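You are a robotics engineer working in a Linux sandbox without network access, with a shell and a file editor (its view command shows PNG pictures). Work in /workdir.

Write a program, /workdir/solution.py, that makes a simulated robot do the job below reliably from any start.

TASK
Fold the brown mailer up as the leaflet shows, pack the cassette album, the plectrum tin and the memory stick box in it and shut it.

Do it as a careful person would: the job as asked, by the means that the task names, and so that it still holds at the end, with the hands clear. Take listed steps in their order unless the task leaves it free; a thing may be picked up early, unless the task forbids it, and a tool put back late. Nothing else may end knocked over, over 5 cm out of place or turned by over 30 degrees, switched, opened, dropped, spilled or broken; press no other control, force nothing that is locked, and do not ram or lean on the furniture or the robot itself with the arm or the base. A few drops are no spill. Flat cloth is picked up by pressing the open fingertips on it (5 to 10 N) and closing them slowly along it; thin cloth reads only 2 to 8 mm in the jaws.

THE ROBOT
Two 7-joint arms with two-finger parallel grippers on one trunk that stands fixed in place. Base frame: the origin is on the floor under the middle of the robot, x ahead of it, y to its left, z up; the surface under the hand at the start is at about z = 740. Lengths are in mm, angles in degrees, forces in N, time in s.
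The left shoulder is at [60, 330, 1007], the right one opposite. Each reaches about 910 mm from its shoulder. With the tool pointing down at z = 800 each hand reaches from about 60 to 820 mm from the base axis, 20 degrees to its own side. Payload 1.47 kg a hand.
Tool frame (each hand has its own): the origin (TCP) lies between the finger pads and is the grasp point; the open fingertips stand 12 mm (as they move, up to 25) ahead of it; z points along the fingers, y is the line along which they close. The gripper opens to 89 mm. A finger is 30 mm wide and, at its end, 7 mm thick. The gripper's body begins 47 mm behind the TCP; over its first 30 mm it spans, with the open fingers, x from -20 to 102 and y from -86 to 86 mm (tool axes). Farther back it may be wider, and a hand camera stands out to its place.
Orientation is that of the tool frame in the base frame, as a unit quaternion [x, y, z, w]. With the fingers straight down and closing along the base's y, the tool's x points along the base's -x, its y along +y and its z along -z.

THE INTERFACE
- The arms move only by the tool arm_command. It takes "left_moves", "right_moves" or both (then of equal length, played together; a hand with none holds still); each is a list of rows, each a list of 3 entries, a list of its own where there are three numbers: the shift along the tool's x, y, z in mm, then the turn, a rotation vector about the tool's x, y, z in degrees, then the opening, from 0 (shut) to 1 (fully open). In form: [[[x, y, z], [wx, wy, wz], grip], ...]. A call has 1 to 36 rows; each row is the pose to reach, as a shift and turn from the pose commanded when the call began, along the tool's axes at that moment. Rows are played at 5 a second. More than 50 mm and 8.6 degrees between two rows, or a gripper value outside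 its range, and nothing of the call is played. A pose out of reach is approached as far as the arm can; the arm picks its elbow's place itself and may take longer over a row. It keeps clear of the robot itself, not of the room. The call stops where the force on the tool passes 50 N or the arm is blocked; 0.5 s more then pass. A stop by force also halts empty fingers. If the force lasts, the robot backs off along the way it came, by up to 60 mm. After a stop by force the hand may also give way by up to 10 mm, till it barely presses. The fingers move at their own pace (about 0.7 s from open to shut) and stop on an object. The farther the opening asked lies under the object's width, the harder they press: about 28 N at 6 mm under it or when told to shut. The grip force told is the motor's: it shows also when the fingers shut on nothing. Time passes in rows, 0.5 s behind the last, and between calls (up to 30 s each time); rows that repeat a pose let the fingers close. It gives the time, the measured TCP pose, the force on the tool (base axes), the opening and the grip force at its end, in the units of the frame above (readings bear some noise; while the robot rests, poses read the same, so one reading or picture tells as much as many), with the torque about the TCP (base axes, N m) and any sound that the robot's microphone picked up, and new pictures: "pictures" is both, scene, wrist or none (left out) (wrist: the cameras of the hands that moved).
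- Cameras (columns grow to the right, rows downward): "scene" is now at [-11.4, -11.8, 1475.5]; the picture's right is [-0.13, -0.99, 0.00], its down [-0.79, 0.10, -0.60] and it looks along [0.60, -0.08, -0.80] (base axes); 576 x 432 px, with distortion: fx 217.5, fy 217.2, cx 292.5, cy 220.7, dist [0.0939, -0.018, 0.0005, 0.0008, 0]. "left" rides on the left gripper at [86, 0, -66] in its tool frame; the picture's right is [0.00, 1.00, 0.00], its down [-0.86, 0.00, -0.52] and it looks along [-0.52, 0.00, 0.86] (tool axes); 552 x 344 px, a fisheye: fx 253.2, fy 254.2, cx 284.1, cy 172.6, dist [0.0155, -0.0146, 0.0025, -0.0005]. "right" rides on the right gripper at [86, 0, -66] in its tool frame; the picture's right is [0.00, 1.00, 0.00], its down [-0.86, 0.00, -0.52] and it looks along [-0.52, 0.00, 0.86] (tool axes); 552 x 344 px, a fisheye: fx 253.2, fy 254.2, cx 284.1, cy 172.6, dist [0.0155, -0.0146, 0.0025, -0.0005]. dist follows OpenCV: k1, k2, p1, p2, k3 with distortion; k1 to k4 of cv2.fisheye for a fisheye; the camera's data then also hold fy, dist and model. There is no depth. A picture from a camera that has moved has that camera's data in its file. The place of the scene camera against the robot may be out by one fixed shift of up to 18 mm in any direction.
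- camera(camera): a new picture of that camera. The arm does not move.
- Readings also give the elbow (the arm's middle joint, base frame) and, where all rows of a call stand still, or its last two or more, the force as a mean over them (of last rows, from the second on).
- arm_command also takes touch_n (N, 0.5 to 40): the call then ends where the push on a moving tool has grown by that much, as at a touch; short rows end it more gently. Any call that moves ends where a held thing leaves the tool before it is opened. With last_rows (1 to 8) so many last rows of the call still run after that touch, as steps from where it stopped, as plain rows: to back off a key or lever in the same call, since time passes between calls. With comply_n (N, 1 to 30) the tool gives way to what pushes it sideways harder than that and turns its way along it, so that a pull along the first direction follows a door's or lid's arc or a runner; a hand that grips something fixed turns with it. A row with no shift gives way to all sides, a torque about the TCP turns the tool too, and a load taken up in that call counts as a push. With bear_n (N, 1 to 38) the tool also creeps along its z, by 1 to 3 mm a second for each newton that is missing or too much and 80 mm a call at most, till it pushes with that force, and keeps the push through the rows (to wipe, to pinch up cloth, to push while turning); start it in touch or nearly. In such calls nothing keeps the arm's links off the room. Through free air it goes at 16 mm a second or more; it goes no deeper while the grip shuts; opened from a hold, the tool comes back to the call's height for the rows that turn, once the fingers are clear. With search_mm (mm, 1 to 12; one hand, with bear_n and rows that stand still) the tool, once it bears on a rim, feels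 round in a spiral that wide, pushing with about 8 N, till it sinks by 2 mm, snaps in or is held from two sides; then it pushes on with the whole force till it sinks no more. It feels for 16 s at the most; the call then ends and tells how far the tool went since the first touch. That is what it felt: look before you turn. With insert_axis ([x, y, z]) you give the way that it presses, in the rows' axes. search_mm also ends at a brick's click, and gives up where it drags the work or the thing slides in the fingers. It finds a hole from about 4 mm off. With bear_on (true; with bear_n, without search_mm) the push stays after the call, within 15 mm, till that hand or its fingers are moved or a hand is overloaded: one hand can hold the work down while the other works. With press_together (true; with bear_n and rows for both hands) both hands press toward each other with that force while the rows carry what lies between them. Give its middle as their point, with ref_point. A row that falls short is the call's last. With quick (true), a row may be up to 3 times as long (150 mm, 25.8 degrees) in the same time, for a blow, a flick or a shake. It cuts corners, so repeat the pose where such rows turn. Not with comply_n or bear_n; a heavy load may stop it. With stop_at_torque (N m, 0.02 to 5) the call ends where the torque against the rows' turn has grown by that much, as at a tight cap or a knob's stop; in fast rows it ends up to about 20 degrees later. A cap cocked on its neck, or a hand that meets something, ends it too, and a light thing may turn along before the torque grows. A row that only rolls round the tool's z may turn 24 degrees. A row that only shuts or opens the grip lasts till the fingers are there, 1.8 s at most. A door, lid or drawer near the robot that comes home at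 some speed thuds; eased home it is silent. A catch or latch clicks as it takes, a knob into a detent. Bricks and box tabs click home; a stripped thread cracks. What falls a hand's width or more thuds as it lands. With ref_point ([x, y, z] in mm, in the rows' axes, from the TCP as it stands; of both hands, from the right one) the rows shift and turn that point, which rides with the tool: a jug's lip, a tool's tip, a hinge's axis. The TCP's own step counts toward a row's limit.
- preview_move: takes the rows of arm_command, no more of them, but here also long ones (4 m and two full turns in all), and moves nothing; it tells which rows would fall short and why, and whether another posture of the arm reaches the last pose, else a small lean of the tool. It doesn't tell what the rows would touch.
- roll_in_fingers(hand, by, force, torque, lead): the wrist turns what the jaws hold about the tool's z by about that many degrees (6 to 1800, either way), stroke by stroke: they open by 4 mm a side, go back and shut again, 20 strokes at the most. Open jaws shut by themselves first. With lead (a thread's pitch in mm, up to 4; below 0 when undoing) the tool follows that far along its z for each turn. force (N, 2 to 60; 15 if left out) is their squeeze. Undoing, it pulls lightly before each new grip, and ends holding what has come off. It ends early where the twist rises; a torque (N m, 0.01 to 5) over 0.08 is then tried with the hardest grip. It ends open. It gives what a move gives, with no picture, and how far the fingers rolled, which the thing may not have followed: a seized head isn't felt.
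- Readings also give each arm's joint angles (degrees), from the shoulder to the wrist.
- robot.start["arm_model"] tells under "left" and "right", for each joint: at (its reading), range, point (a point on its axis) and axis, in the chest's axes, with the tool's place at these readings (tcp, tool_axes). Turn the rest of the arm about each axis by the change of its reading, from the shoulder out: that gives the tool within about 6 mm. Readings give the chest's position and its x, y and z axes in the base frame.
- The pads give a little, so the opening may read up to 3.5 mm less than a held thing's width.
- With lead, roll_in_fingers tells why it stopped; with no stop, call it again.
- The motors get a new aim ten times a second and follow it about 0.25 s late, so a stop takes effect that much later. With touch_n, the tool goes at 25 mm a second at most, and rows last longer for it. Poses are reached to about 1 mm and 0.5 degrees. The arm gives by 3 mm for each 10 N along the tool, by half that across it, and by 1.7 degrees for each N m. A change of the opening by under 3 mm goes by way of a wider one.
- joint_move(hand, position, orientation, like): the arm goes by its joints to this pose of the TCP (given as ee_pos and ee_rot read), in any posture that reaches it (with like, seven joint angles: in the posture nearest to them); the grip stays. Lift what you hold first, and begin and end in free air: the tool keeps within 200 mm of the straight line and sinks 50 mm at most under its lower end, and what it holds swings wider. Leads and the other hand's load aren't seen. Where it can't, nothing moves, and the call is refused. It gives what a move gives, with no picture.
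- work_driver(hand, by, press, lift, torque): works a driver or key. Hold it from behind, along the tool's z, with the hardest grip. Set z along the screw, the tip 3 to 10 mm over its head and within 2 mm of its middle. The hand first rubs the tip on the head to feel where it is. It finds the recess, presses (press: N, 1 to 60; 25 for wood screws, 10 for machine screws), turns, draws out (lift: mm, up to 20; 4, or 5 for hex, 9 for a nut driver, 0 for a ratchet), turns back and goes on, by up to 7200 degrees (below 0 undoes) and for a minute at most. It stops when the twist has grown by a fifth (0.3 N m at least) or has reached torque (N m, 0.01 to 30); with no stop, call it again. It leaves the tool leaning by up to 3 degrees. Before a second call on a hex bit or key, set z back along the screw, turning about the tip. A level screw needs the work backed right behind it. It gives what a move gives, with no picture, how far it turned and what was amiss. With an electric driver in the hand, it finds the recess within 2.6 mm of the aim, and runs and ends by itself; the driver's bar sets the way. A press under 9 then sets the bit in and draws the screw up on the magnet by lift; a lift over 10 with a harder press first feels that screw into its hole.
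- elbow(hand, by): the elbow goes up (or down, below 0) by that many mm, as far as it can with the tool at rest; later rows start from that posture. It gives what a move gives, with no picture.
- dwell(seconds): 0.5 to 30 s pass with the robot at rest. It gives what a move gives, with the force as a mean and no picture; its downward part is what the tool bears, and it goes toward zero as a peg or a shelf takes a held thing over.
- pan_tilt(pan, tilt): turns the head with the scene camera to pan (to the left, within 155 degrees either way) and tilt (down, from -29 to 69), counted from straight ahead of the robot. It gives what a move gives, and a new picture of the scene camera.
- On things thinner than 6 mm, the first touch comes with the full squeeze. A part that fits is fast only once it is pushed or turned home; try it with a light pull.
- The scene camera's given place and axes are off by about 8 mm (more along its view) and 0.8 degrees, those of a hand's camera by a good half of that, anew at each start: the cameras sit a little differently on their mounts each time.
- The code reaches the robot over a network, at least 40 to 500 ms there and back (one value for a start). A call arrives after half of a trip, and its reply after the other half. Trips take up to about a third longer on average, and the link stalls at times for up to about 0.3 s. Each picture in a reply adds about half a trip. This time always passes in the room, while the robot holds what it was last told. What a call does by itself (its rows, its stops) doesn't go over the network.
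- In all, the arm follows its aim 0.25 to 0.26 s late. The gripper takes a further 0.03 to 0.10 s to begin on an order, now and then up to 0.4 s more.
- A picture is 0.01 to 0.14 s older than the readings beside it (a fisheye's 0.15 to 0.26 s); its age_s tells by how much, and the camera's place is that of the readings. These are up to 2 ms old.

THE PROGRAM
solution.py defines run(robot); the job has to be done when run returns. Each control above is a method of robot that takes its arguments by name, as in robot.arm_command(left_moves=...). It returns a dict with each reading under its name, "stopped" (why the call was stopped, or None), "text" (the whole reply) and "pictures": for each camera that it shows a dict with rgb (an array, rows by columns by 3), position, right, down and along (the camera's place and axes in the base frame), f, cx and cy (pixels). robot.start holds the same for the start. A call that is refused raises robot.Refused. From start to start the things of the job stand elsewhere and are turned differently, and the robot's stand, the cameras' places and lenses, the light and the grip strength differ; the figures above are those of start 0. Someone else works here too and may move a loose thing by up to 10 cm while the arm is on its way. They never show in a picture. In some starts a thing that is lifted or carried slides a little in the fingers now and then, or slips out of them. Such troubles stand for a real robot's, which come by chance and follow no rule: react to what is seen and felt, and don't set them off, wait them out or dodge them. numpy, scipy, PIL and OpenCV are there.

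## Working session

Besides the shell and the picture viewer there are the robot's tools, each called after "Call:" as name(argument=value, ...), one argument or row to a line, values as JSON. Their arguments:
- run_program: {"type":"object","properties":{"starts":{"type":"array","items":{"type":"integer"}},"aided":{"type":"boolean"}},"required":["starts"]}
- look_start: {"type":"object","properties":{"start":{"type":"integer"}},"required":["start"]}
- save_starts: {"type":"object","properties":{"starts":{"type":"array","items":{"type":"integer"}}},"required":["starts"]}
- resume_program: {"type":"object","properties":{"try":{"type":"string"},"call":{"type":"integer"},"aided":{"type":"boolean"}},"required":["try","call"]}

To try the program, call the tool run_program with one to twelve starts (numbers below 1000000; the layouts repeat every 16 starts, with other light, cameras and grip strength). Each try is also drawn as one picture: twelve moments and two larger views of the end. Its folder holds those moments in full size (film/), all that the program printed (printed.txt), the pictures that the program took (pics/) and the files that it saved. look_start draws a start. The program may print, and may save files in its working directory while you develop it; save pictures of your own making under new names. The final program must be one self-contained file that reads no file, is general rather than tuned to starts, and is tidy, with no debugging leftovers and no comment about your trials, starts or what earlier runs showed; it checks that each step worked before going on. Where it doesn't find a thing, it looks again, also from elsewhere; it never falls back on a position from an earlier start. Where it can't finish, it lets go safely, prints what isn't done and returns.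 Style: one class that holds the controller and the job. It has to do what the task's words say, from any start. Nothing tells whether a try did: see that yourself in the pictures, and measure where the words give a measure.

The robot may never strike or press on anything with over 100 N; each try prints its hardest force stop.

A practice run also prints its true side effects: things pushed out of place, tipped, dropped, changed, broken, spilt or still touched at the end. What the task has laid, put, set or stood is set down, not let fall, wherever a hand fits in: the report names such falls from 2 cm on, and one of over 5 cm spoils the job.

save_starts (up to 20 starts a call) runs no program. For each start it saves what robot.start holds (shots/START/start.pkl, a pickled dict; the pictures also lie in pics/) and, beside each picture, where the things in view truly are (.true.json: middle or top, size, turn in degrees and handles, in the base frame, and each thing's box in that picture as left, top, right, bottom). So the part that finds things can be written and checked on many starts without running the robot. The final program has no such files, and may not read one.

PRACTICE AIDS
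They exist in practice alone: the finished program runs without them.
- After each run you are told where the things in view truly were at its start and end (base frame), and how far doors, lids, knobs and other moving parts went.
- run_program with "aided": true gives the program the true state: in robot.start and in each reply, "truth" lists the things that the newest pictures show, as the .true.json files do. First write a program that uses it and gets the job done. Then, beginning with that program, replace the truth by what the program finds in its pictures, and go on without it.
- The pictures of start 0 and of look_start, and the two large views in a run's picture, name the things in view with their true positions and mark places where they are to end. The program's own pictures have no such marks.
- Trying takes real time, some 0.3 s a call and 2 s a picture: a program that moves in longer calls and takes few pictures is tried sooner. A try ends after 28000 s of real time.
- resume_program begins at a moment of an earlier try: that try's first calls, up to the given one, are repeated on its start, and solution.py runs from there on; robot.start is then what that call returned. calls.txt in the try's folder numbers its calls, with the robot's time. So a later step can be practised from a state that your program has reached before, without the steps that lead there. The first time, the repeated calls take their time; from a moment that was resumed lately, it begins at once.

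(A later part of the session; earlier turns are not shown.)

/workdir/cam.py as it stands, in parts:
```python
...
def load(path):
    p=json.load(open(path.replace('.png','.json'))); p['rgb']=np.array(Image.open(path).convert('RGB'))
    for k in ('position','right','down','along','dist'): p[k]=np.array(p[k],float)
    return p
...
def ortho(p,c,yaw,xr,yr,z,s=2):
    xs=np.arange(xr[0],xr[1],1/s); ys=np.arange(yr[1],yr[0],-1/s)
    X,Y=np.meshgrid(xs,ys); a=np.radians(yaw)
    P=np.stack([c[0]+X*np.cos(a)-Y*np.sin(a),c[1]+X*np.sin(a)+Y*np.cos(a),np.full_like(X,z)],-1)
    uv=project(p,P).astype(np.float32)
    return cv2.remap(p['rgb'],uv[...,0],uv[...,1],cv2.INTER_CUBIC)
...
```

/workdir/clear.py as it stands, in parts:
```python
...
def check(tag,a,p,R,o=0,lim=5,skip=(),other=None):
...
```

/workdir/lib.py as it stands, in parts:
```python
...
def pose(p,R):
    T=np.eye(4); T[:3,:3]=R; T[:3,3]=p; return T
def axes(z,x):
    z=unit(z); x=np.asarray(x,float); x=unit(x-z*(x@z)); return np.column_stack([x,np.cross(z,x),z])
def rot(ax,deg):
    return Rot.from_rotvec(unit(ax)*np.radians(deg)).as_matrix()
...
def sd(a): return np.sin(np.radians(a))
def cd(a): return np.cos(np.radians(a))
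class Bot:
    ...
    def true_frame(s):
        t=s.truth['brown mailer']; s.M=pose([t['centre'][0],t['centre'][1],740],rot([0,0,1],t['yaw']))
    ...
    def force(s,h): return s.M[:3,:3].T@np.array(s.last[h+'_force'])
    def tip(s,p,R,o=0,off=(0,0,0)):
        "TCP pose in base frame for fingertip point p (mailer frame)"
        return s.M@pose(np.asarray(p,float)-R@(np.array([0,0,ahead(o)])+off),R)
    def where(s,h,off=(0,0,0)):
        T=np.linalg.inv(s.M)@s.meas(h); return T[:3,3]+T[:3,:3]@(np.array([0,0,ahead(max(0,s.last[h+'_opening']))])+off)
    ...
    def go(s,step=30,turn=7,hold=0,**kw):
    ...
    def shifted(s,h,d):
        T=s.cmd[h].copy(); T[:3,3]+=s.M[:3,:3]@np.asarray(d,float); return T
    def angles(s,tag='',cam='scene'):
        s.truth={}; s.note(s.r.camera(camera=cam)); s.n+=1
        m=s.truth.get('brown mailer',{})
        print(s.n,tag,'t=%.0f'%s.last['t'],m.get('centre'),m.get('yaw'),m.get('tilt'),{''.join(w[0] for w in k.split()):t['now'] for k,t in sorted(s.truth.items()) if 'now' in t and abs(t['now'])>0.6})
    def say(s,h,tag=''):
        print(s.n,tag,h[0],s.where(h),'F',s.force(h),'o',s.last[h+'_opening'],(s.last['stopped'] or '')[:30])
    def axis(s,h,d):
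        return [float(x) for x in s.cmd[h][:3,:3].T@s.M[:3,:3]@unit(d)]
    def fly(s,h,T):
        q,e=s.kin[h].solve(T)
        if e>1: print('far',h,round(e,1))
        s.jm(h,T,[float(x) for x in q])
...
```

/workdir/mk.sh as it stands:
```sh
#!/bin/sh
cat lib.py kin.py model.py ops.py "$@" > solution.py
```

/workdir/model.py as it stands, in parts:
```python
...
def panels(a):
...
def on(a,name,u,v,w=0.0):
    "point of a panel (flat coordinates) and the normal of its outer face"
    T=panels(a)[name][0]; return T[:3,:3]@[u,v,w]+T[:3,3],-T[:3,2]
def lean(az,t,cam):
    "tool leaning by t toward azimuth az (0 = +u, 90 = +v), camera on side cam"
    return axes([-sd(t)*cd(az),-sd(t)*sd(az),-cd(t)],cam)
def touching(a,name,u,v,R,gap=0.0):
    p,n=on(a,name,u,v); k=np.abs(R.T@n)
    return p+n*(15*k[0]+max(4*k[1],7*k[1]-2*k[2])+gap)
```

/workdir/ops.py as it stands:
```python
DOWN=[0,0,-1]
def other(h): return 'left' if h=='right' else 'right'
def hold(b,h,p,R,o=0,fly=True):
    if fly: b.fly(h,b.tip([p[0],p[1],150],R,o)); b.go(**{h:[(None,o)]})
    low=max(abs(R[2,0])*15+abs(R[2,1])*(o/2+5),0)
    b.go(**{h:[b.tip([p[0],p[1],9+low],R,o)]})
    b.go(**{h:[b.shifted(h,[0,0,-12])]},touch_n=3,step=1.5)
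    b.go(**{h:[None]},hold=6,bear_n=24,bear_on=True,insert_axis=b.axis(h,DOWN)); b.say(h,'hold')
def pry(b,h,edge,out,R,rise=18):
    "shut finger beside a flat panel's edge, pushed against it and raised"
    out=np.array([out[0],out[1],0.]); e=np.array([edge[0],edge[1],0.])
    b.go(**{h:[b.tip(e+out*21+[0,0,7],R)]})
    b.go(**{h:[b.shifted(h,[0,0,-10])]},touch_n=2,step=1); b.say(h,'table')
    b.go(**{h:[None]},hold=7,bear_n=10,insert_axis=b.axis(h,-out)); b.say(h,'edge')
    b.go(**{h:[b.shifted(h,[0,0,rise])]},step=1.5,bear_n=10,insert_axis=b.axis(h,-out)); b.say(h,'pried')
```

View /workdir/runs/017_start1/film.png

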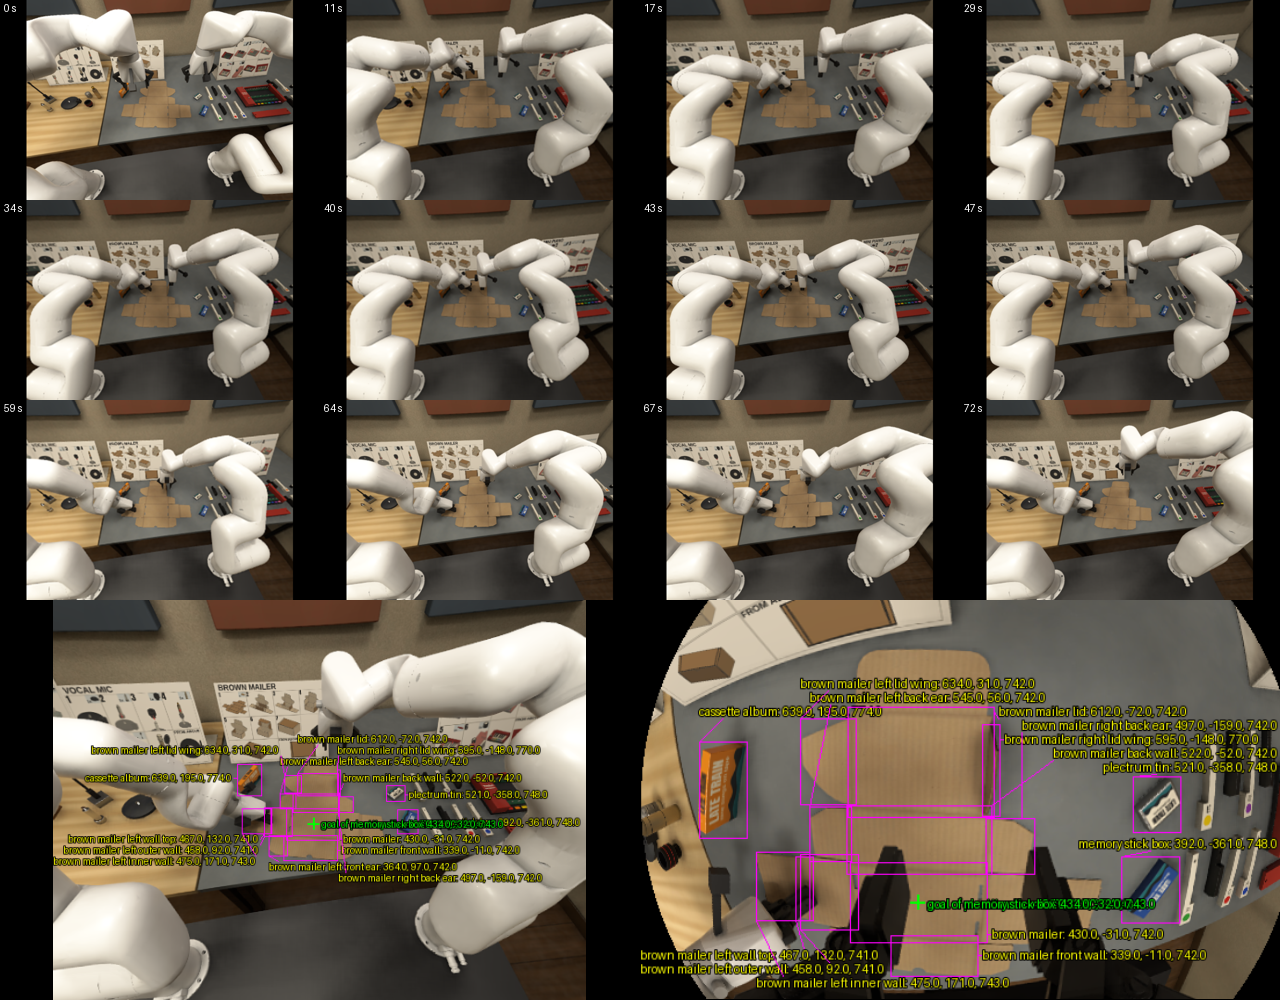

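```bash
cd /workdir; cat runs/017_start1/calls.txt | cut -c1-150
```

```text
1 5.7 s joint_move
2 7.2 s arm_command
3 11.1 s joint_move
4 12.6 s arm_command
5 14.4 s arm_command
6 16.9 s arm_command
7 19.0 s arm_command
8 20.7 s arm_command
9 23.3 s arm_command
10 25.6 s arm_command
11 28.7 s arm_command
12 28.9 s camera
13 34.1 s arm_command
14 40.1 s arm_command
15 40.3 s camera
16 43.1 s arm_command
17 43.3 s camera
18 46.5 s arm_command
19 46.7 s camera
20 48.1 s arm_command
21 50.7 s arm_command
22 51.6 s arm_command
23 52.6 s arm_command
24 54.8 s arm_command
25 58.7 s arm_command
26 60.8 s arm_command
27 61.0 s camera
28 63.8 s arm_command
29 64.0 s camera
30 67.0 s arm_command
31 67.2 s camera
32 69.7 s arm_command
33 71.2 s arm_command
34 71.4 s camera
```

```bash
cd /workdir; cat > e7.py <<'E'
def run(robot):
    b=Bot(robot); b.angles('start'); b.M=pose([442,-30,740],rot([0,0,1],-99))
    b.go(left=[b.shifted('left',[0,0,40])])
    RL=lean(215,40,[-0.5,0.8,0])
    b.go(left=[b.tip([-20,-38,40],RL)]); hold(b,'left',(-20,-38),RL,fly=False)
    RW=axes(DOWN,[0,1,0]); wa=90
    p,_=on({'wingR':wa},'wingR',77+35,196,1.5); p[0]=75.5
    b.go(right=[(b.tip([p[0],196,110],RW,50),50),(b.tip(p,RW,0),50)]); b.go(right=[(None,0)],hold=2); b.say('right','pinch'); b.angles('pinch')
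    T0=np.linalg.inv(b.M)@b.cmd['right']
    def at(B,L): return b.M@panels({'back':B,'lid':L})['lid'][0]@T0
    prev=(0,0)
    for B,L in ((20,-10),(45,-30),(70,-50),(90,-70),(120,-95),(150,-120)):
        b.go(right=[at(prev[0]+(B-prev[0])*f,prev[1]+(L-prev[1])*f) for f in (0.25,0.5,0.75,1)],step=5,hold=2); prev=(B,L)
        b.say('right',str(prev)); print(np.array(b.last['right_wrist_torque'])@b.M[:3,:3]*100); b.angles(str(prev))
        if abs(b.truth['lid']['now']-L)>25: break
    b.go(right=[(None,50)],hold=3); b.go(right=[b.shifted('right',[0,0,100])]); b.angles('end')
E
./mk.sh e7.py
```

```text
(no output)
```

Call:
resume_program(
  try="017_start1",
  call=18,
  aided=true,
)

```text
start 1: the program ran to its end; ended at 75 s after 18 calls; force stops 0; side effects: order box is still touched; picture: runs/018_start1/film.png
truly, at the start (base frame, mm): brown mailer middle [440.0, -29.0, 741.0], turned -99.0 degrees; cassette album middle [639.0, 195.0, 774.0], turned -32.0 degrees; brown mailer inside top [444.0, -30.0, 743.0], turned -99.0 degrees; plectrum tin middle [521.0, -358.0, 748.0], turned 122.0 degrees; memory stick box middle [392.0, -361.0, 748.0], turned 141.0 degrees; brown mailer right inner wall middle [408.0, -234.0, 741.0], turned to 0.0 degrees (shut 90.0, open 0.0); brown mailer right wall top middle [414.0, -194.0, 741.0], turned to 0.0 degrees (shut 90.0, open 0.0); brown mailer right outer wall middle [421.0, -154.0, 741.0], turned to -0.0 degrees (shut 90.0, open 0.0); brown mailer right back ear middle [515.0, -153.0, 741.0], turned to 0.0 degrees (shut 90.0, open 0.0); brown mailer left front ear middle [365.0, 94.0, 741.0], turned to -0.0 degrees (shut 90.0, open 0.0); brown mailer right front ear middle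 [332.0, -124.0, 741.0], turned to -0.0 degrees (shut 90.0, open 0.0); brown mailer left outer wall middle [459.0, 95.0, 741.0], turned to -0.0 degrees (shut 90.0, open 0.0); brown mailer front wall middle [347.0, -15.0, 741.0], turned to -0.0 degrees (shut 90.0, open 0.0); brown mailer left wall top middle [466.0, 135.0, 741.0], turned to 0.0 degrees (shut 90.0, open 0.0); green-dot piano key middle [370.0, -441.0, 748.0], turned -88.0 degrees; brown mailer right lid wing middle [608.0, -162.0, 741.0], turned to 0.0 degrees (shut 90.0, open 0.0)
truly, at the end (base frame, mm): brown mailer middle [442.0, -31.0, 741.0], turned -99.0 degrees; cassette album middle [639.0, 195.0, 774.0], turned -32.0 degrees; brown mailer inside top [446.0, -32.0, 743.0], turned -99.0 degrees; plectrum tin middle [521.0, -358.0, 748.0], turned 122.0 degrees; memory stick box middle [392.0, -361.0, 748.0], turned 141.0 degrees; brown mailer front wall middle [349.0, -17.0, 742.0], turned to 1.0 degrees (shut 90.0, open 0.0); brown mailer left front ear middle [367.0, 92.0, 742.0], turned to 0.1 degrees (shut 90.0, open 0.0); brown mailer left outer wall middle [461.0, 93.0, 742.0], turned to 0.5 degrees (shut 90.0, open 0.0); brown mailer left wall top middle [467.0, 134.0, 742.0], turned to -0.0 degrees (shut 90.0, open 0.0); brown mailer back wall middle [534.0, -45.0, 749.0], turned to 11.6 degrees (shut 90.0, open 0.0); brown mailer right front ear middle [333.0, -126.0, 742.0], turned to 0.0 degrees (shut 90.0, open 0.0); brown mailer left back ear middle [549.0, 64.0, 749.0], turned to 0.2 degrees (shut 90.0, open 0.0); brown mailer right outer wall middle [422.0, -156.0, 742.0], turned to 0.3 degrees (shut 90.0, open 0.0); brown mailer left inner wall middle [473.0, 174.0, 743.0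], turned to -0.0 degrees (shut 90.0, open 0.0); brown mailer right back ear middle [515.0, -154.0, 749.0], turned to 0.2 degrees (shut 90.0, open 0.0); brown mailer right lid wing middle [606.0, -134.0, 793.0], turned to 90.4 degrees (shut 90.0, open 0.0)
truly, parts that move: brown mailer right inner wall turns from 90 (shut) to 0 (open) degrees: 0 at the start, 0 to 0 on the way, -0 at the end; brown mailer right wall top turns from 90 (shut) to 0 (open) degrees: 0 at the start, 0 to 0 on the way, -0 at the end; brown mailer right outer wall turns from 90 (shut) to 0 (open) degrees: -0 at the start, -0 to 0.3 on the way, 0.3 at the end; brown mailer right back ear turns from 90 (shut) to 0 (open) degrees: 0 at the start, 0 to 0.2 on the way, 0.2 at the end; brown mailer left front ear turns from 90 (shut) to 0 (open) degrees: -0 at the start, -0 to 0.1 on the way, 0.1 at the end; brown mailer right front ear turns from 90 (shut) to 0 (open) degrees: -0 at the start, -0 to -0 on the way, 0 at the end; brown mailer left outer wall turns from 90 (shut) to 0 (open) degrees: -0 at the start, -0 to 1.1 on the way, 0.5 at the end; brown mailer front wall turns from 90 (shut) to 0 (open) degrees: -0 at the start, -0 to 5.1 on the way, 1 at the end
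1 start t=45 [442.0, -30.0, 742.0] -99.0 0 {'rlw': 97.5}
6 hold l [-17.4 -39.8   5.1] F [-2.5 -7.1 24.8] o 0.0 
8 pinch r [ 76.2 197.2  34.5] F [ 1.9 -0.1 -0.1] o 3.3 
9 pinch t=59 [442.0, -31.0, 741.0] -99.0 0 {'rlw': 90.2}
10 (20, -10) r [ 76.1 187.2  72.5] F [ 0.6  3.9 -1.7] o 3.3 
[ 42.2 -10.5  10. ]
11 (20, -10) t=62 [442.0, -31.0, 745.0] -99.0 4 {'bw': 10.5, 'fw': 4.0, 'low': 0.8, 'l': -3.4, 'rlw': 89.9}
12 (45, -30) r [ 77.2 166.6 105.3] F [ 0.3  4.8 -2.7] o 3.3 
[60.  -1.6  3. ]
13 (45, -30) t=66 [441.0, -31.0, 746.0] -99.0 5 {'bw': 25.3, 'fw': 5.1, 'low': 1.1, 'l': -7.4, 'rlw': 90.0}
14 (70, -50) r [ 77.4 134.8 127.1] F [ 2.   5.4 -2. ] o 3.3 
[ 60.1 -14.8   0. ]
15 (70, -50) t=70 [441.0, -31.0, 744.0] -99.0 3 {'bw': 44.8, 'fw': 2.7, 'low': 1.1, 'l': -8.8, 'rlw': 90.7}
18 end t=75 [442.0, -31.0, 741.0] -99.0 0 {'bw': 11.6, 'fw': 1.0, 'rlw': 90.4}
```

```bash
cd /workdir; cat > o1.py <<'E'
from cam import *
import json
ims=[]
for n in range(16):
    p=load(f'shots/{n}/pics/000_scene.png')
    # x up, y left
    im=ortho(p,(550,0),-90,(-520,520),(-420,420),740,0.37)
    cv2.putText(im,str(n),(4,16),0,0.6,(255,255,0),2)
    for x in (300,500,700,900): cv2.line(im,(0,int((970-x)*0.37)),(8,int((970-x)*0.37)),(255,0,0),1)
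    ims.append(im)
Image.fromarray(np.vstack([np.hstack(ims[i*4:i*4+4]) for i in range(4)])).save('v/a.png')
E
python o1.py
```

```text
(no output)
```

View /workdir/v/a.png

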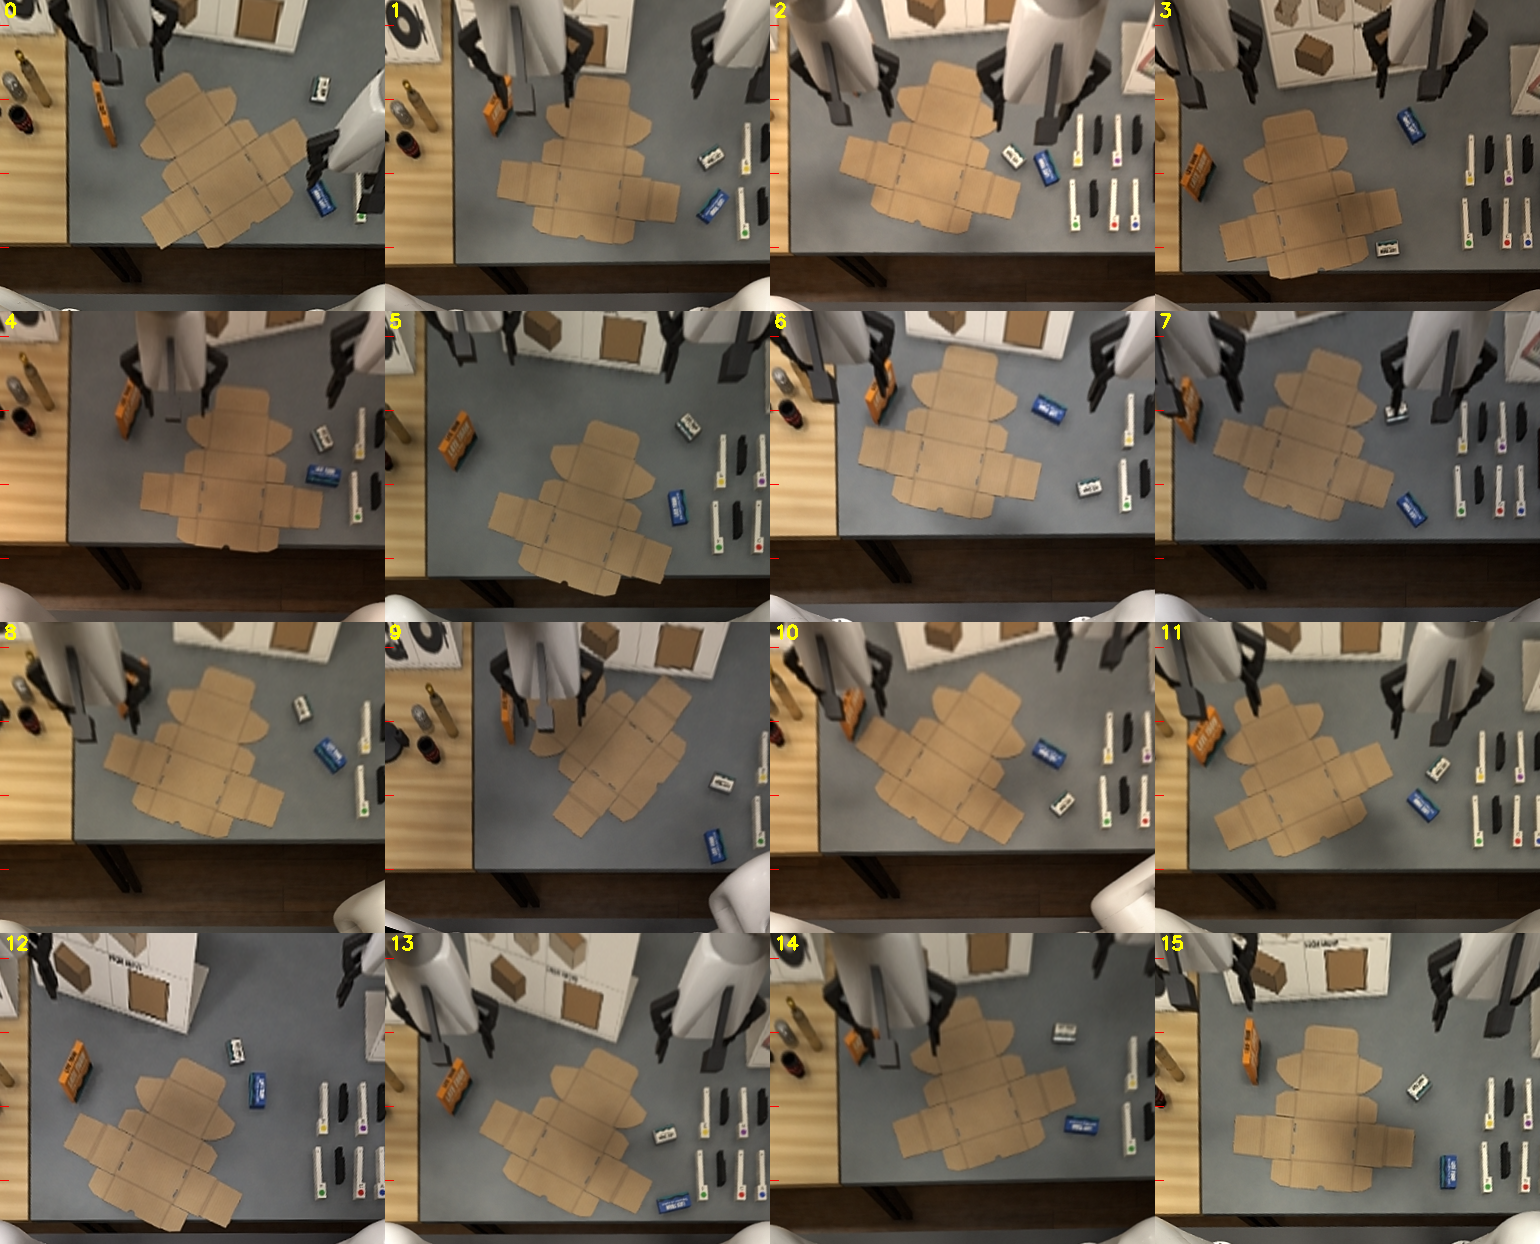

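```bash
cd /workdir; cat > e8.py <<'E'
def run(robot):
    b=Bot(robot); b.true_frame()
    RL=lean(200,35,[0,1,0]); RR=lean(30,15,[0,1,0])
    b.fly('right',b.tip([130,-100,150],RR)); b.go(right=[(None,0)])
    hold(b,'left',(20,-75),RL)
    b.go(right=[b.tip([135,-105,12],RR)],hold=4); b.say('right','free'); print(b.last['right_mean force'])
    for w in (0,-4,-8,-14,-20,-28):
        b.go(right=[b.tip([135-max(0,-w-10)*0.5,-105,w],RR)],step=2,hold=5); b.say('right',str(w)); print(b.last['right_mean force']); b.angles(str(w),'right')
        if b.force('right')[2]>12: break
    b.go(right=[b.tip([135,-105,40],RR)]); b.angles('rel','right')
E
./mk.sh e8.py
```

```text
(no output)
```

Call:
run_program(
  starts=[5],
  aided=true,
)

```text
start 5: the program ran to its end; ended at 25 s after 12 calls; force stops 0; side effects: order box front is still touched; picture: runs/019_start5/film.png
truly, at the start (base frame, mm): brown mailer middle [350.0, 21.0, 741.0], turned -108.0 degrees; cassette album middle [579.0, 330.0, 774.0], turned -32.0 degrees; brown mailer inside top [354.0, 19.0, 743.0], turned -108.0 degrees; plectrum tin middle [633.0, -265.0, 748.0], turned -140.0 degrees; memory stick box middle [424.0, -240.0, 748.0], turned 9.0 degrees; brown mailer left lid wing middle [560.0, 62.0, 741.0], turned to 0.0 degrees (shut 90.0, open 0.0); brown mailer left back ear middle [473.0, 96.0, 741.0], turned to 0.0 degrees (shut 90.0, open 0.0); brown mailer left inner wall middle [415.0, 217.0, 741.0], turned to 0.0 degrees (shut 90.0, open 0.0); brown mailer left wall top middle [403.0, 179.0, 741.0], turned to 0.0 degrees (shut 90.0, open 0.0); brown mailer left outer wall middle [390.0, 140.0, 741.0], turned to -0.0 degrees (shut 90.0, open 0.0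); brown mailer lid middle [528.0, -38.0, 741.0], turned to -0.0 degrees (shut 90.0, open 0.0); brown mailer right back ear middle [404.0, -113.0, 741.0], turned to 0.0 degrees (shut 90.0, open 0.0); brown mailer right lid wing middle [494.0, -137.0, 741.0], turned to 0.0 degrees (shut 90.0, open 0.0); brown mailer back wall middle [440.0, -9.0, 741.0], turned to -0.0 degrees (shut 90.0, open 0.0); brown mailer tuck flap middle [612.0, -65.0, 741.0], turned to -0.0 degrees (shut 90.0, open 0.0); microphone body middle [620.0, 490.0, 799.0], turned -90.0 degrees
truly, at the end (base frame, mm): brown mailer middle [351.0, 20.0, 742.0], turned -108.0 degrees; cassette album middle [579.0, 330.0, 774.0], turned -32.0 degrees; brown mailer inside top [354.0, 19.0, 743.0], turned -108.0 degrees; plectrum tin middle [633.0, -265.0, 748.0], turned -140.0 degrees; memory stick box middle [424.0, -240.0, 748.0], turned 9.0 degrees; brown mailer front wall middle [262.0, 50.0, 741.0], turned to 0.0 degrees (shut 90.0, open 0.0); brown mailer right front ear middle [228.0, -55.0, 742.0], turned to 1.3 degrees (shut 90.0, open 0.0); brown mailer left front ear middle [297.0, 154.0, 742.0], turned to 0.0 degrees (shut 90.0, open 0.0); brown mailer right outer wall middle [311.0, -99.0, 742.0], turned to 0.4 degrees (shut 90.0, open 0.0); brown mailer right wall top middle [299.0, -138.0, 742.0], turned to 0.0 degrees (shut 90.0, open 0.0); brown mailer right inner wall middle [286.0, -176.0, 742.0], turned to 0.0 degrees (shut 90.0, open 0.0); brown mailer left outer wall middle [390.0, 140.0, 742.0], turned to -0.0 degrees (shut 90.0, open 0.0); brown mailer back wall middle [440.0, -9.0, 742.0], turned to -0.1 degrees (shut 90.0, open 0.0); brown mailer left wall top middle [403.0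, 179.0, 742.0], turned to -0.0 degrees (shut 90.0, open 0.0); brown mailer right back ear middle [404.0, -113.0, 742.0], turned to 0.4 degrees (shut 90.0, open 0.0); brown mailer left back ear middle [473.0, 96.0, 742.0], turned to -0.0 degrees (shut 90.0, open 0.0)
truly, parts that move: brown mailer left lid wing turns from 90 (shut) to 0 (open) degrees: 0 at the start, 0 to 0 on the way, 0 at the end; brown mailer left back ear turns from 90 (shut) to 0 (open) degrees: 0 at the start, 0 to 0 on the way, -0 at the end; brown mailer left inner wall turns from 90 (shut) to 0 (open) degrees: 0 at the start, 0 to 0 on the way, 0 at the end; brown mailer left wall top turns from 90 (shut) to 0 (open) degrees: 0 at the start, 0 to 0 on the way, -0 at the end; brown mailer left outer wall turns from 90 (shut) to 0 (open) degrees: -0 at the start, -0 to -0 on the way, -0 at the end; brown mailer lid turns from 90 (shut) to 0 (open) degrees: -0 at the start, -0 to -0 on the way, -0 at the end; brown mailer right back ear turns from 90 (shut) to 0 (open) degrees: 0 at the start, 0 to 0.4 on the way, 0.4 at the end; brown mailer right lid wing turns from 90 (shut) to 0 (open) degrees: 0 at the start, 0 to 0 on the way, 0 at the end
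7 hold l [ 20.5 -74.6   5.6] F [-3.9 -5.9 24.1] o 0.0 
8 free r [ 135.8 -104.7   10.7] F [-0.9  0.   0.2] o 0.3 
[0.23, -0.19, -0.06]
9 0 r [ 135.2 -105.9    1.7] F [ 5.6 -2.  12.9] o 0.3 
[-2.53, -5.24, 12.89]
10 0 t=23 [350.0, 20.0, 747.0] -108.0 2 {'bw': -0.7, 'fw': -3.5, 'row': 0.8}
12 rel t=24 [351.0, 20.0, 742.0] -108.0 0 {'rfe': 1.3}
```

```bash
cd /workdir; cat > d2.py <<'E'
exec(open('/workdir/clear.py').read())
H=([-25,45,9],lean(160,35,[-0.3,-1,0]),0)
H=([-25,42,5],lean(165,35,[0,1,0]),0)
for a in ({},{'front':90},{'front':130},{'front':165}): check('hold %s'%a,a,*H)
print('front wall')
R=axes([0,0,-1],[0,1,0])
for a in (90,120,150,165):
    r=50; x=r*cd(a)+1.5*sd(a); w=1.5+r*sd(a)-1.5*cd(a)
    check('f%d'%a,{'front':a},[28,-56.5-x-15,w],R,other=H)
print('ear sweep')
for t in (40,45):
  for e,az in ((0,-15),(30,-15),(60,-10),(90,0),(120,10),(145,20),(165,25)):
    R=lean(az,t,[0,1,0]); a={'front':90,'frontR':e}
    p=touching(a,'frontR',85+42,-56.5-16,R)
    check('t%d e%d'%(t,e),a,p,R,other=H)
print('back ear')
R=axes([0,0,-1],[1,0,0])
for a in (20,60,90,120,150,167):
    r=38; x=r*cd(a)+1.5*sd(a); w=1.5+r*sd(a)-1.5*cd(a)
    check('b%d'%a,{'front':90,'frontR':90,'backR':a},[85+x+15,90,w],R,other=H,skip=[('tip','backR'),('finger','backR')])
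print('raise')
A={'front':90,'frontR':90,'frontL':90,'backR':92,'backL':90,'outerR':15,'outerL':15,'rollR':20,'rollL':20}
for H2 in (([38,5,5],lean(0,12,[0,1,0]),0),([38,0,5],lean(-60,15,[0,-1,0]),0),([30,0,5],lean(-30,20,[0,-1,0]),0),([30,5,5],lean(-50,22,[1,0,0]),0)):
  for B in (0,45,88): check('H B%d'%B,dict(A,back=B),*H2)
for cam in (1,-1):
  for B,t in ((0,0),(30,8),(60,17),(88,25)):
    a=dict(A,back=B); p,_=on(a,'backL',-85-38,56.5+40,1.5); R=lean(-90,t,[0,cam,0])
    check('cam%d B%d'%(cam,B),a,p+R[:,2]*8,R,3,other=H2,skip=[('tip','backL'),('finger','backL')])
E
python d2.py
```

```text
hold {} [-25  42   5] tip/table 1; tip/base -2; tip/back -2; finger/base 3
hold {'front': 90} [-25  42   5] tip/table 1; tip/base -2; tip/back -2; finger/base 3
hold {'front': 130} [-25  42   5] tip/table 1; tip/base -2; tip/back -2; finger/base 3
hold {'front': 165} [-25  42   5] tip/table 1; tip/base -2; tip/back -2; finger/base 3
front wall
f90 [ 28. -73.  52.] tip/front 0; finger/front 0
f120 [ 28. -48.  46.] tip/front 0
f150 [ 28. -29.  28.] tip/front 0
f165 [ 28. -24.  16.] tip/front 0; HANDS 36
ear sweep
t40 e0 [127. -73.  17.] tip/frontR 0; finger/frontR 2
t40 e30 [129. -49.  18.] tip/frontR 0; finger/frontR 5
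t40 e60 [116. -26.  18.] tip/frontR 1; finger/frontR 5
t40 e90 [ 91. -15.  18.] tip/frontR 0; finger/frontR 2
t40 e120 [ 74. -14.  18.] tip/frontR 1; finger/frontR 5
t40 e145 [ 59. -21.  18.] tip/frontR 0
t40 e165 [ 48. -31.  18.] tip/frontR 0; finger/frontR 4
t45 e0 [127. -73.  17.] tip/frontR 0; finger/frontR 2
t45 e30 [129. -48.  18.] tip/frontR 0
t45 e60 [115. -26.  18.] tip/frontR 1
t45 e90 [ 90. -15.  18.] tip/frontR 0; finger/frontR 3
t45 e120 [ 73. -15.  18.] tip/frontR 1
t45 e145 [ 58. -21.  18.] tip/frontR 0
t45 e165 [ 48. -31.  18.] tip/frontR 0; finger/frontR 5
back ear
b20 [136.  90.  13.] 
b60 [120.  90.  34.] 
b90 [102.  90.  40.] 
b120 [82. 90. 35.] 
b150 [68. 90. 22.] 
b167 [63. 90. 12.] HANDS 35
raise
H B0 [38  5  5] tip/table 4; tip/base 1; knuckle/frontR 2; body/frontR 3
H B45 [38  5  5] tip/table 4; tip/base 1; knuckle/frontR 2; body/frontR 3
H B88 [38  5  5] tip/table 4; tip/base 1; knuckle/frontR 2; knuckle/backR -24; body/frontR 3; body/backR -9; cam/lid -20
H B0 [38  0  5] tip/table 1; tip/base -2; knuckle/frontR -17; body/frontR -15
H B45 [38  0  5] tip/table 1; tip/base -2; knuckle/frontR -17; body/frontR -15
H B88 [38  0  5] tip/table 1; tip/base -2; knuckle/frontR -17; body/frontR -15
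H B0 [30  0  5] tip/table 1; tip/base -2; knuckle/frontR -19; body/frontR -20
H B45 [30  0  5] tip/table 1; tip/base -2; knuckle/frontR -19; body/frontR -20
H B88 [30  0  5] tip/table 1; tip/base -2; knuckle/frontR -19; knuckle/backR 3; body/frontR -20; body/backR 4
H B0 [30  5  5] tip/table 0; tip/base -3; knuckle/front -13; body/front -16; body/frontR 4
H B45 [30  5  5] tip/table 0; tip/base -3; knuckle/front -13; body/front -16; body/frontR 4
H B88 [30  5  5] tip/table 0; tip/base -3; knuckle/front -13; body/front -16; body/frontR 4
cam1 B0 [-85.  96.  32.] 
cam1 B30 [-85.  73.  46.] 
cam1 B60 [-85.  46.  47.] HANDS 35
cam1 B88 [-85.  23.  36.] finger/frontL 0; cam/lid -15; cam/flap -2; cam/wingL -15; HANDS 29
cam-1 B0 [-85.  96.  32.] 
cam-1 B30 [-85.  73.  46.] 
cam-1 B60 [-85.  46.  47.] HANDS 36
cam-1 B88 [-85.  23.  36.] finger/frontL 0; HANDS 29
```

```bash
cd /workdir; cat > ops.py <<'E'
DOWN=[0,0,-1]
HAND={1:'right',-1:'left'}
def v3(p,w=0.): return np.array([p[0],p[1],w],float)
def goto(b,h,p,R,o=0,up=170):
    "up, across and down to a fingertip pose"
    a=b.where(h)
    if a[2]<up-20: b.go(**{h:[b.shifted(h,[0,0,up-a[2]])]})
    b.fly(h,b.tip([p[0],p[1],max(up,p[2])],R,o)); b.go(**{h:[(b.tip(p,R,o),o)]})
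def hold(b,h,p,R,o=0,fly=True,n=24):
    low=max(abs(R[2,0])*15+abs(R[2,1])*(o/2+5),0)
    if fly: goto(b,h,v3(p,9+low),R,o)
    else: b.go(**{h:[b.tip(v3(p,9+low),R,o)]})
    b.go(**{h:[b.shifted(h,[0,0,-12])]},touch_n=3,step=1.5)
    b.go(**{h:[None]},hold=6,bear_n=n,bear_on=True,insert_axis=b.axis(h,DOWN)); b.say(h,'hold')
def pry(b,h,edge,out,R,rise=18):
    "shut finger beside a flat panel's edge, pushed against it and raised"
    out=v3(out); e=v3(edge)
    goto(b,h,e+out*21+[0,0,7],R)
    b.go(**{h:[b.shifted(h,[0,0,-10])]},touch_n=2,step=1)
    b.go(**{h:[None]},hold=7,bear_n=10,insert_axis=b.axis(h,-out)); b.say(h,'edge')
    b.go(**{h:[b.shifted(h,[0,0,rise])]},step=1.5,bear_n=10,insert_axis=b.axis(h,-out)); b.say(h,'pried')
def swing(b,h,hinge,out,length,R,final,r):
    out=v3(out); H=v3(hinge)
    pry(b,h,H+out*length,out,R)
    c=b.where(h)-H; x0=c@out-15; L=np.hypot(x0,c[2]); a0=np.degrees(np.arctan2(c[2],x0))
    at=lambda x,w:b.tip(H+out*(x+15)+[0,0,w],R)
    P=[at(L*cd(a),L*sd(a)) for a in np.linspace(a0,56,7)[1:]]
    P+=[at(L*cd(a)+1.5,w) for a,w in ((66,L*.83),(76,(L*.83+r)/2))]
    b.go(**{h:P},step=5); b.say(h,'76')
    b.go(**{h:[at(r*cd(a)+1.5*sd(a),1.5+r*sd(a)-1.5*cd(a)) for a in np.linspace(88,final,9)]},step=8,hold=5); b.say(h,'final'); print(b.last.get(h+'_mean force')); b.angles('peak')
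    b.go(**{h:[at(r*cd(a)+1.5*sd(a)+2,4+r*sd(a)-1.5*cd(a)) for a in np.linspace(final,80,6)]+[at(20,length+20)]},step=15); b.angles('rest')
def sweep(b,s,f,final=165):
    h=HAND[s]; n=('front' if f<0 else 'back'); ear=n+'LR'[s>0]
    def P(e,gap=0,dw=0):
        az=-f*np.interp(e,[30,60,90,120,145,165],[-15,-10,0,10,20,25]); R=lean(az if s>0 else 180-az,40,[0,1,0])
        return touching({n:90,ear:e},ear,s*(85+42),f*(56.5+16),R,gap)+[0,0,dw],R
    goto(b,h,*P(0,12))
    b.go(**{h:[b.tip(*P(e)) for e in np.linspace(0,final,17)]},step=9,hold=5); b.say(h,'swept'); print(b.last.get(h+'_mean force')); b.angles('peak')
    b.go(**{h:[b.tip(*P(e,2)) for e in np.linspace(final,70,8)]+[b.tip(*P(70,15,80))]},step=15); b.angles('rest')
E
cat > e9.py <<'E'
def run(robot):
    b=Bot(robot); b.true_frame()
    b.go(left=[(None,0)],right=[(None,0)])
    for s in (1,-1):
        h=HAND[s]; g=HAND[-s]
        b.fly(h,b.tip([s*200,0,200],axes(DOWN,[s,0,0])))
        hold(b,g,(-s*25,42),lean(90+s*75,35,[0,1,0]))
        if s>0: swing(b,h,(28,-56.5),(0,-1),75,axes(DOWN,[0,1,0]),164,50)
        sweep(b,s,-1)
        swing(b,h,(s*85,88),(s,0),52,axes(DOWN,[s,0,0]),166,38)
        pry(b,h,(s*244,10),(s,0),axes(DOWN,[s,0,0]),rise=18); b.angles('pried')
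        b.go(**{h:[b.shifted(h,[0,0,30])]},step=3,bear_n=8,insert_axis=b.axis(h,[-s,0,0])); b.say(h,'more'); b.angles('more')
        b.go(**{h:[b.shifted(h,[s*40,0,0])]},step=10); b.angles('rest')
        b.go(**{h:[b.shifted(h,[0,0,120])]}); b.go(**{g:[b.shifted(g,[0,0,150])]})
E
./mk.sh e9.py
```

```text
(no output)
```

Call:
run_program(
  starts=[1],
  aided=true,
)

```text
start 1: the program ran to its end; ended at 178 s after 82 calls; force stops 2, the hardest at 69 N; side effects: none; picture: runs/020_start1/film.png
truly, at the start (base frame, mm): brown mailer middle [440.0, -29.0, 741.0], turned -99.0 degrees; cassette album middle [639.0, 195.0, 774.0], turned -32.0 degrees; brown mailer inside top [444.0, -30.0, 743.0], turned -99.0 degrees; plectrum tin middle [521.0, -358.0, 748.0], turned 122.0 degrees; memory stick box middle [392.0, -361.0, 748.0], turned 141.0 degrees; brown mailer right inner wall middle [408.0, -234.0, 741.0], turned to 0.0 degrees (shut 90.0, open 0.0); brown mailer right wall top middle [414.0, -194.0, 741.0], turned to 0.0 degrees (shut 90.0, open 0.0); brown mailer right outer wall middle [421.0, -154.0, 741.0], turned to -0.0 degrees (shut 90.0, open 0.0); brown mailer right back ear middle [515.0, -153.0, 741.0], turned to 0.0 degrees (shut 90.0, open 0.0); brown mailer left front ear middle [365.0, 94.0, 741.0], turned to -0.0 degrees (shut 90.0, open 0.0); brown mailer right front ear middle [332.0, -124.0, 741.0], turned to -0.0 degrees (shut 90.0, open 0.0); brown mailer left outer wall middle [459.0, 95.0, 741.0], turned to -0.0 degrees (shut 90.0, open 0.0); brown mailer front wall middle [347.0, -15.0, 741.0], turned to -0.0 degrees (shut 90.0, open 0.0); brown mailer left wall top middle [466.0, 135.0,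 741.0], turned to 0.0 degrees (shut 90.0, open 0.0); green-dot piano key middle [370.0, -441.0, 748.0], turned -88.0 degrees; brown mailer right lid wing middle [608.0, -162.0, 741.0], turned to 0.0 degrees (shut 90.0, open 0.0)
truly, at the end (base frame, mm): brown mailer middle [459.0, -81.0, 742.0], turned -95.0 degrees; cassette album middle [639.0, 195.0, 774.0], turned -32.0 degrees; brown mailer inside top [463.0, -81.0, 743.0], turned -95.0 degrees; plectrum tin middle [521.0, -358.0, 748.0], turned 122.0 degrees; memory stick box middle [392.0, -361.0, 748.0], turned 141.0 degrees; brown mailer front wall middle [386.0, -74.0, 775.0], turned to 63.2 degrees (shut 90.0, open 0.0); brown mailer right front ear middle [401.0, -160.0, 785.0], turned to 92.4 degrees (shut 90.0, open 0.0); brown mailer left inner wall middle [478.0, 125.0, 742.0], turned to 0.0 degrees (shut 90.0, open 0.0); brown mailer back wall middle [553.0, -90.0, 742.0], turned to -0.2 degrees (shut 90.0, open 0.0); brown mailer right back ear middle [544.0, -174.0, 767.0], turned to 90.3 degrees (shut 90.0, open 0.0); brown mailer left wall top middle [475.0, 85.0, 742.0], turned to 0.0 degrees (shut 90.0, open 0.0); brown mailer left front ear middle [393.0, 36.0, 772.0], turned to -10.9 degrees (shut 90.0, open 0.0); brown mailer left outer wall middle [471.0, 45.0, 742.0], turned to -0.1 degrees (shut 90.0, open 0.0); brown mailer left back ear middle [562.0, 20.0, 742.0], turned to 0.1 degrees (shut 90.0, open 0.0); brown mailer right outer wall middle [448.0, -206.0, 742.0], turned to 0.4 degrees (shut 90.0, open 0.0); brown mailer lid middle [645.0, -98.0, 742.0], turned to 0.1 degrees (shut 90.0, open 0.0)
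truly, parts that move: brown mailer right inner wall turns from 90 (shut) to 0 (open) degrees: 0 at the start, 0 to 10.4 on the way, 0.2 at the end; brown mailer right wall top turns from 90 (shut) to 0 (open) degrees: 0 at the start, -0.1 to 10.8 on the way, -0.1 at the end; brown mailer right outer wall turns from 90 (shut) to 0 (open) degrees: -0 at the start, -0 to 7.6 on the way, 0.4 at the end; brown mailer right back ear turns from 90 (shut) to 0 (open) degrees: 0 at the start, 0 to 165.6 on the way, 90.3 at the end; brown mailer left front ear turns from 90 (shut) to 0 (open) degrees: -0 at the start, -38.1 to -0 on the way, -10.9 at the end; brown mailer right front ear turns from 90 (shut) to 0 (open) degrees: -0 at the start, -38.1 to 169.4 on the way, 92.4 at the end; brown mailer left outer wall turns from 90 (shut) to 0 (open) degrees: -0 at the start, -0.1 to 0.6 on the way, -0.1 at the end; brown mailer front wall turns from 90 (shut) to 0 (open) degrees: -0 at the start, -0.1 to 150 on the way, 63.2 at the end
edge r [152.8  87.2   0.3] F [9.5 0.2 3.2] o 0.0 
29 pried r [150.   87.1  17.1] F [ 9.1 -0.6  1.3] o 0.0 
30 76 r [105.1  88.   52.7] F [ 3.5 -7.5 17.6] o 0.0 
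31 final r [56.8 87.2 13.9] F [-0.9  0.8  0.5] o 0.0 
[0.14, 0.01, 0.84]
32 peak t=82 [450.0, -32.0, 742.0] -98.0 0 {'fw': 70.5, 'lfe': -15.9, 'rbe': 165.6, 'rfe': 92.8}
34 rest t=85 [450.0, -32.0, 742.0] -98.0 0 {'fw': 70.5, 'lfe': -15.9, 'rbe': 90.3, 'rfe': 92.8}
39 edge r [259.4   9.1   0. ] F [ 8.9 -0.7  1.5] o 0.0 
40 pried r [257.2   8.5  17.3] F [ 9.3 -0.4  1.3] o 0.0 
41 pried t=99 [450.0, -32.0, 742.0] -98.0 0 {'fw': 70.6, 'lfe': -15.9, 'rbe': 90.3, 'riw': 6.6, 'rwt': 6.4}
42 more r [249.5   8.1  47.4] F [ 4.6 -0.8  0.8] o 0.0 
43 more t=102 [450.0, -32.0, 742.0] -98.0 0 {'fw': 70.6, 'lfe': -15.9, 'rbe': 90.3, 'riw': 10.4, 'row': 7.6, 'rwt': 10.8}
45 rest t=104 [450.0, -32.0, 742.0] -98.0 0 {'fw': 70.6, 'lfe': -15.9, 'rbe': 90.3}
52 hold r [20.5 44.3 11.4] F [-1.4 -6.5 23. ] o 0.0 
STOP 54 stopped in row 6 (left hand): the force on the tool passed its limit at 69 N (the readings are from after the stop); the commanded pose is now the measured one
STOP 55 stopped in row 4 (left hand): the force on the tool passed its limit at 60 N (the readings are from after the stop); the commanded pose is now the measured one
55 swept l [-128.2  -80.4   51.8] F [-1.1 -0.2  1.4] o 0.2 stopped in row 4 (left hand): 
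None
56 peak t=126 [449.0, -36.0, 742.0] -98.0 0 {'fw': 64.6, 'lfe': -14.4, 'rbe': 100.8, 'rfe': 92.7}
58 rest t=131 [459.0, -81.0, 742.0] -95.0 0 {'fw': 63.2, 'lfe': -10.9, 'rbe': 90.3, 'rfe': 92.4}
63 edge l [-124.5   87.9    0.1] F [-0.2 -0.3  0.1] o 0.2 
64 pried l [-74.1  87.4  17.8] F [-0.2  0.1  0.3] o 0.2 
65 76 l [-109.7   88.2   31.7] F [0.6 0.4 0.1] o 0.2 
66 final l [-64.   87.8  11.7] F [-0.8 -0.  -0.2] o 0.2 
[-0.03, 0.0, -0.06]
67 peak t=154 [459.0, -81.0, 742.0] -95.0 0 {'fw': 63.2, 'lfe': -10.9, 'rbe': 90.3, 'rfe': 92.4}
69 rest t=156 [459.0, -81.0, 742.0] -95.0 0 {'fw': 63.2, 'lfe': -10.9, 'rbe': 90.3, 'rfe': 92.4}
74 edge l [-231.5   10.     0.1] F [ 0.4 -0.4 -0.4] o 0.2 
75 pried l [-180.9   10.5   17.8] F [ 0.2 -0.2  0. ] o 0.2 
76 pried t=170 [459.0, -81.0, 742.0] -95.0 0 {'fw': 63.2, 'lfe': -10.9, 'rbe': 90.3, 'rfe': 92.4}
77 more l [-147.3   10.    47.9] F [-0.5  0.1  0.5] o 0.2 
78 more t=173 [459.0, -81.0, 742.0] -95.0 0 {'fw': 63.2, 'lfe': -10.9, 'rbe': 90.3, 'rfe': 92.4}
80 rest t=174 [459.0, -81.0, 742.0] -95.0 0 {'fw': 63.2, 'lfe': -10.9, 'rbe': 90.3, 'rfe': 92.4}
```

```bash
cd /workdir; head -22 runs/020_start1/printed.txt
```

```text
6 hold l [-24.3  43.4   5. ] F [-5.4 -8.8 24.7] o 0.2 
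10 edge r [  29.2 -140.3   -0.2] F [ 1.6 -8.1  2.6] o 0.0 
11 pried r [  31.1 -136.2   15.1] F [ 2.7 -9.5 -0.5] o 0.0 
12 76 r [ 27.3 -86.3  71. ] F [ 17.5 -15.9  37.9] o 0.0 
13 final r [ 26.9 -21.9  25.7] F [  4.6 -10.1  13.7] o 0.0 
[-12.19, -4.15, 15.38]
14 peak t=40 [449.0, -32.0, 741.0] -98.0 0 {'fw': 150.0, 'lfe': -38.1, 'rfe': -38.1}
16 rest t=43 [449.0, -32.0, 742.0] -98.0 0 {'fw': 80.2, 'lfe': -16.4, 'rfe': -16.4}
20 swept r [ 48.5 -29.9  17.8] F [-0.5  1.  -0.5] o 0.0 
[0.73, -0.51, -0.11]
21 peak t=55 [449.0, -32.0, 742.0] -98.0 0 {'fw': 70.5, 'lfe': -16.4, 'rfe': 169.4}
23 rest t=59 [449.0, -32.0, 742.0] -98.0 0 {'fw': 70.5, 'lfe': -16.4, 'rfe': 92.8}
28 edge r [152.8  87.2   0.3] F [9.5 0.2 3.2] o 0.0 
29 pried r [150.   87.1  17.1] F [ 9.1 -0.6  1.3] o 0.0 
30 76 r [105.1  88.   52.7] F [ 3.5 -7.5 17.6] o 0.0 
31 final r [56.8 87.2 13.9] F [-0.9  0.8  0.5] o 0.0 
[0.14, 0.01, 0.84]
32 peak t=82 [450.0, -32.0, 742.0] -98.0 0 {'fw': 70.5, 'lfe': -15.9, 'rbe': 165.6, 'rfe': 92.8}
34 rest t=85 [450.0, -32.0, 742.0] -98.0 0 {'fw': 70.5, 'lfe': -15.9, 'rbe': 90.3, 'rfe': 92.8}
39 edge r [259.4   9.1   0. ] F [ 8.9 -0.7  1.5] o 0.0 
40 pried r [257.2   8.5  17.3] F [ 9.3 -0.4  1.3] o 0.0 
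41 pried t=99 [450.0, -32.0, 742.0] -98.0 0 {'fw': 70.6, 'lfe': -15.9, 'rbe': 90.3, 'riw': 6.6, 'rwt': 6.4}
```

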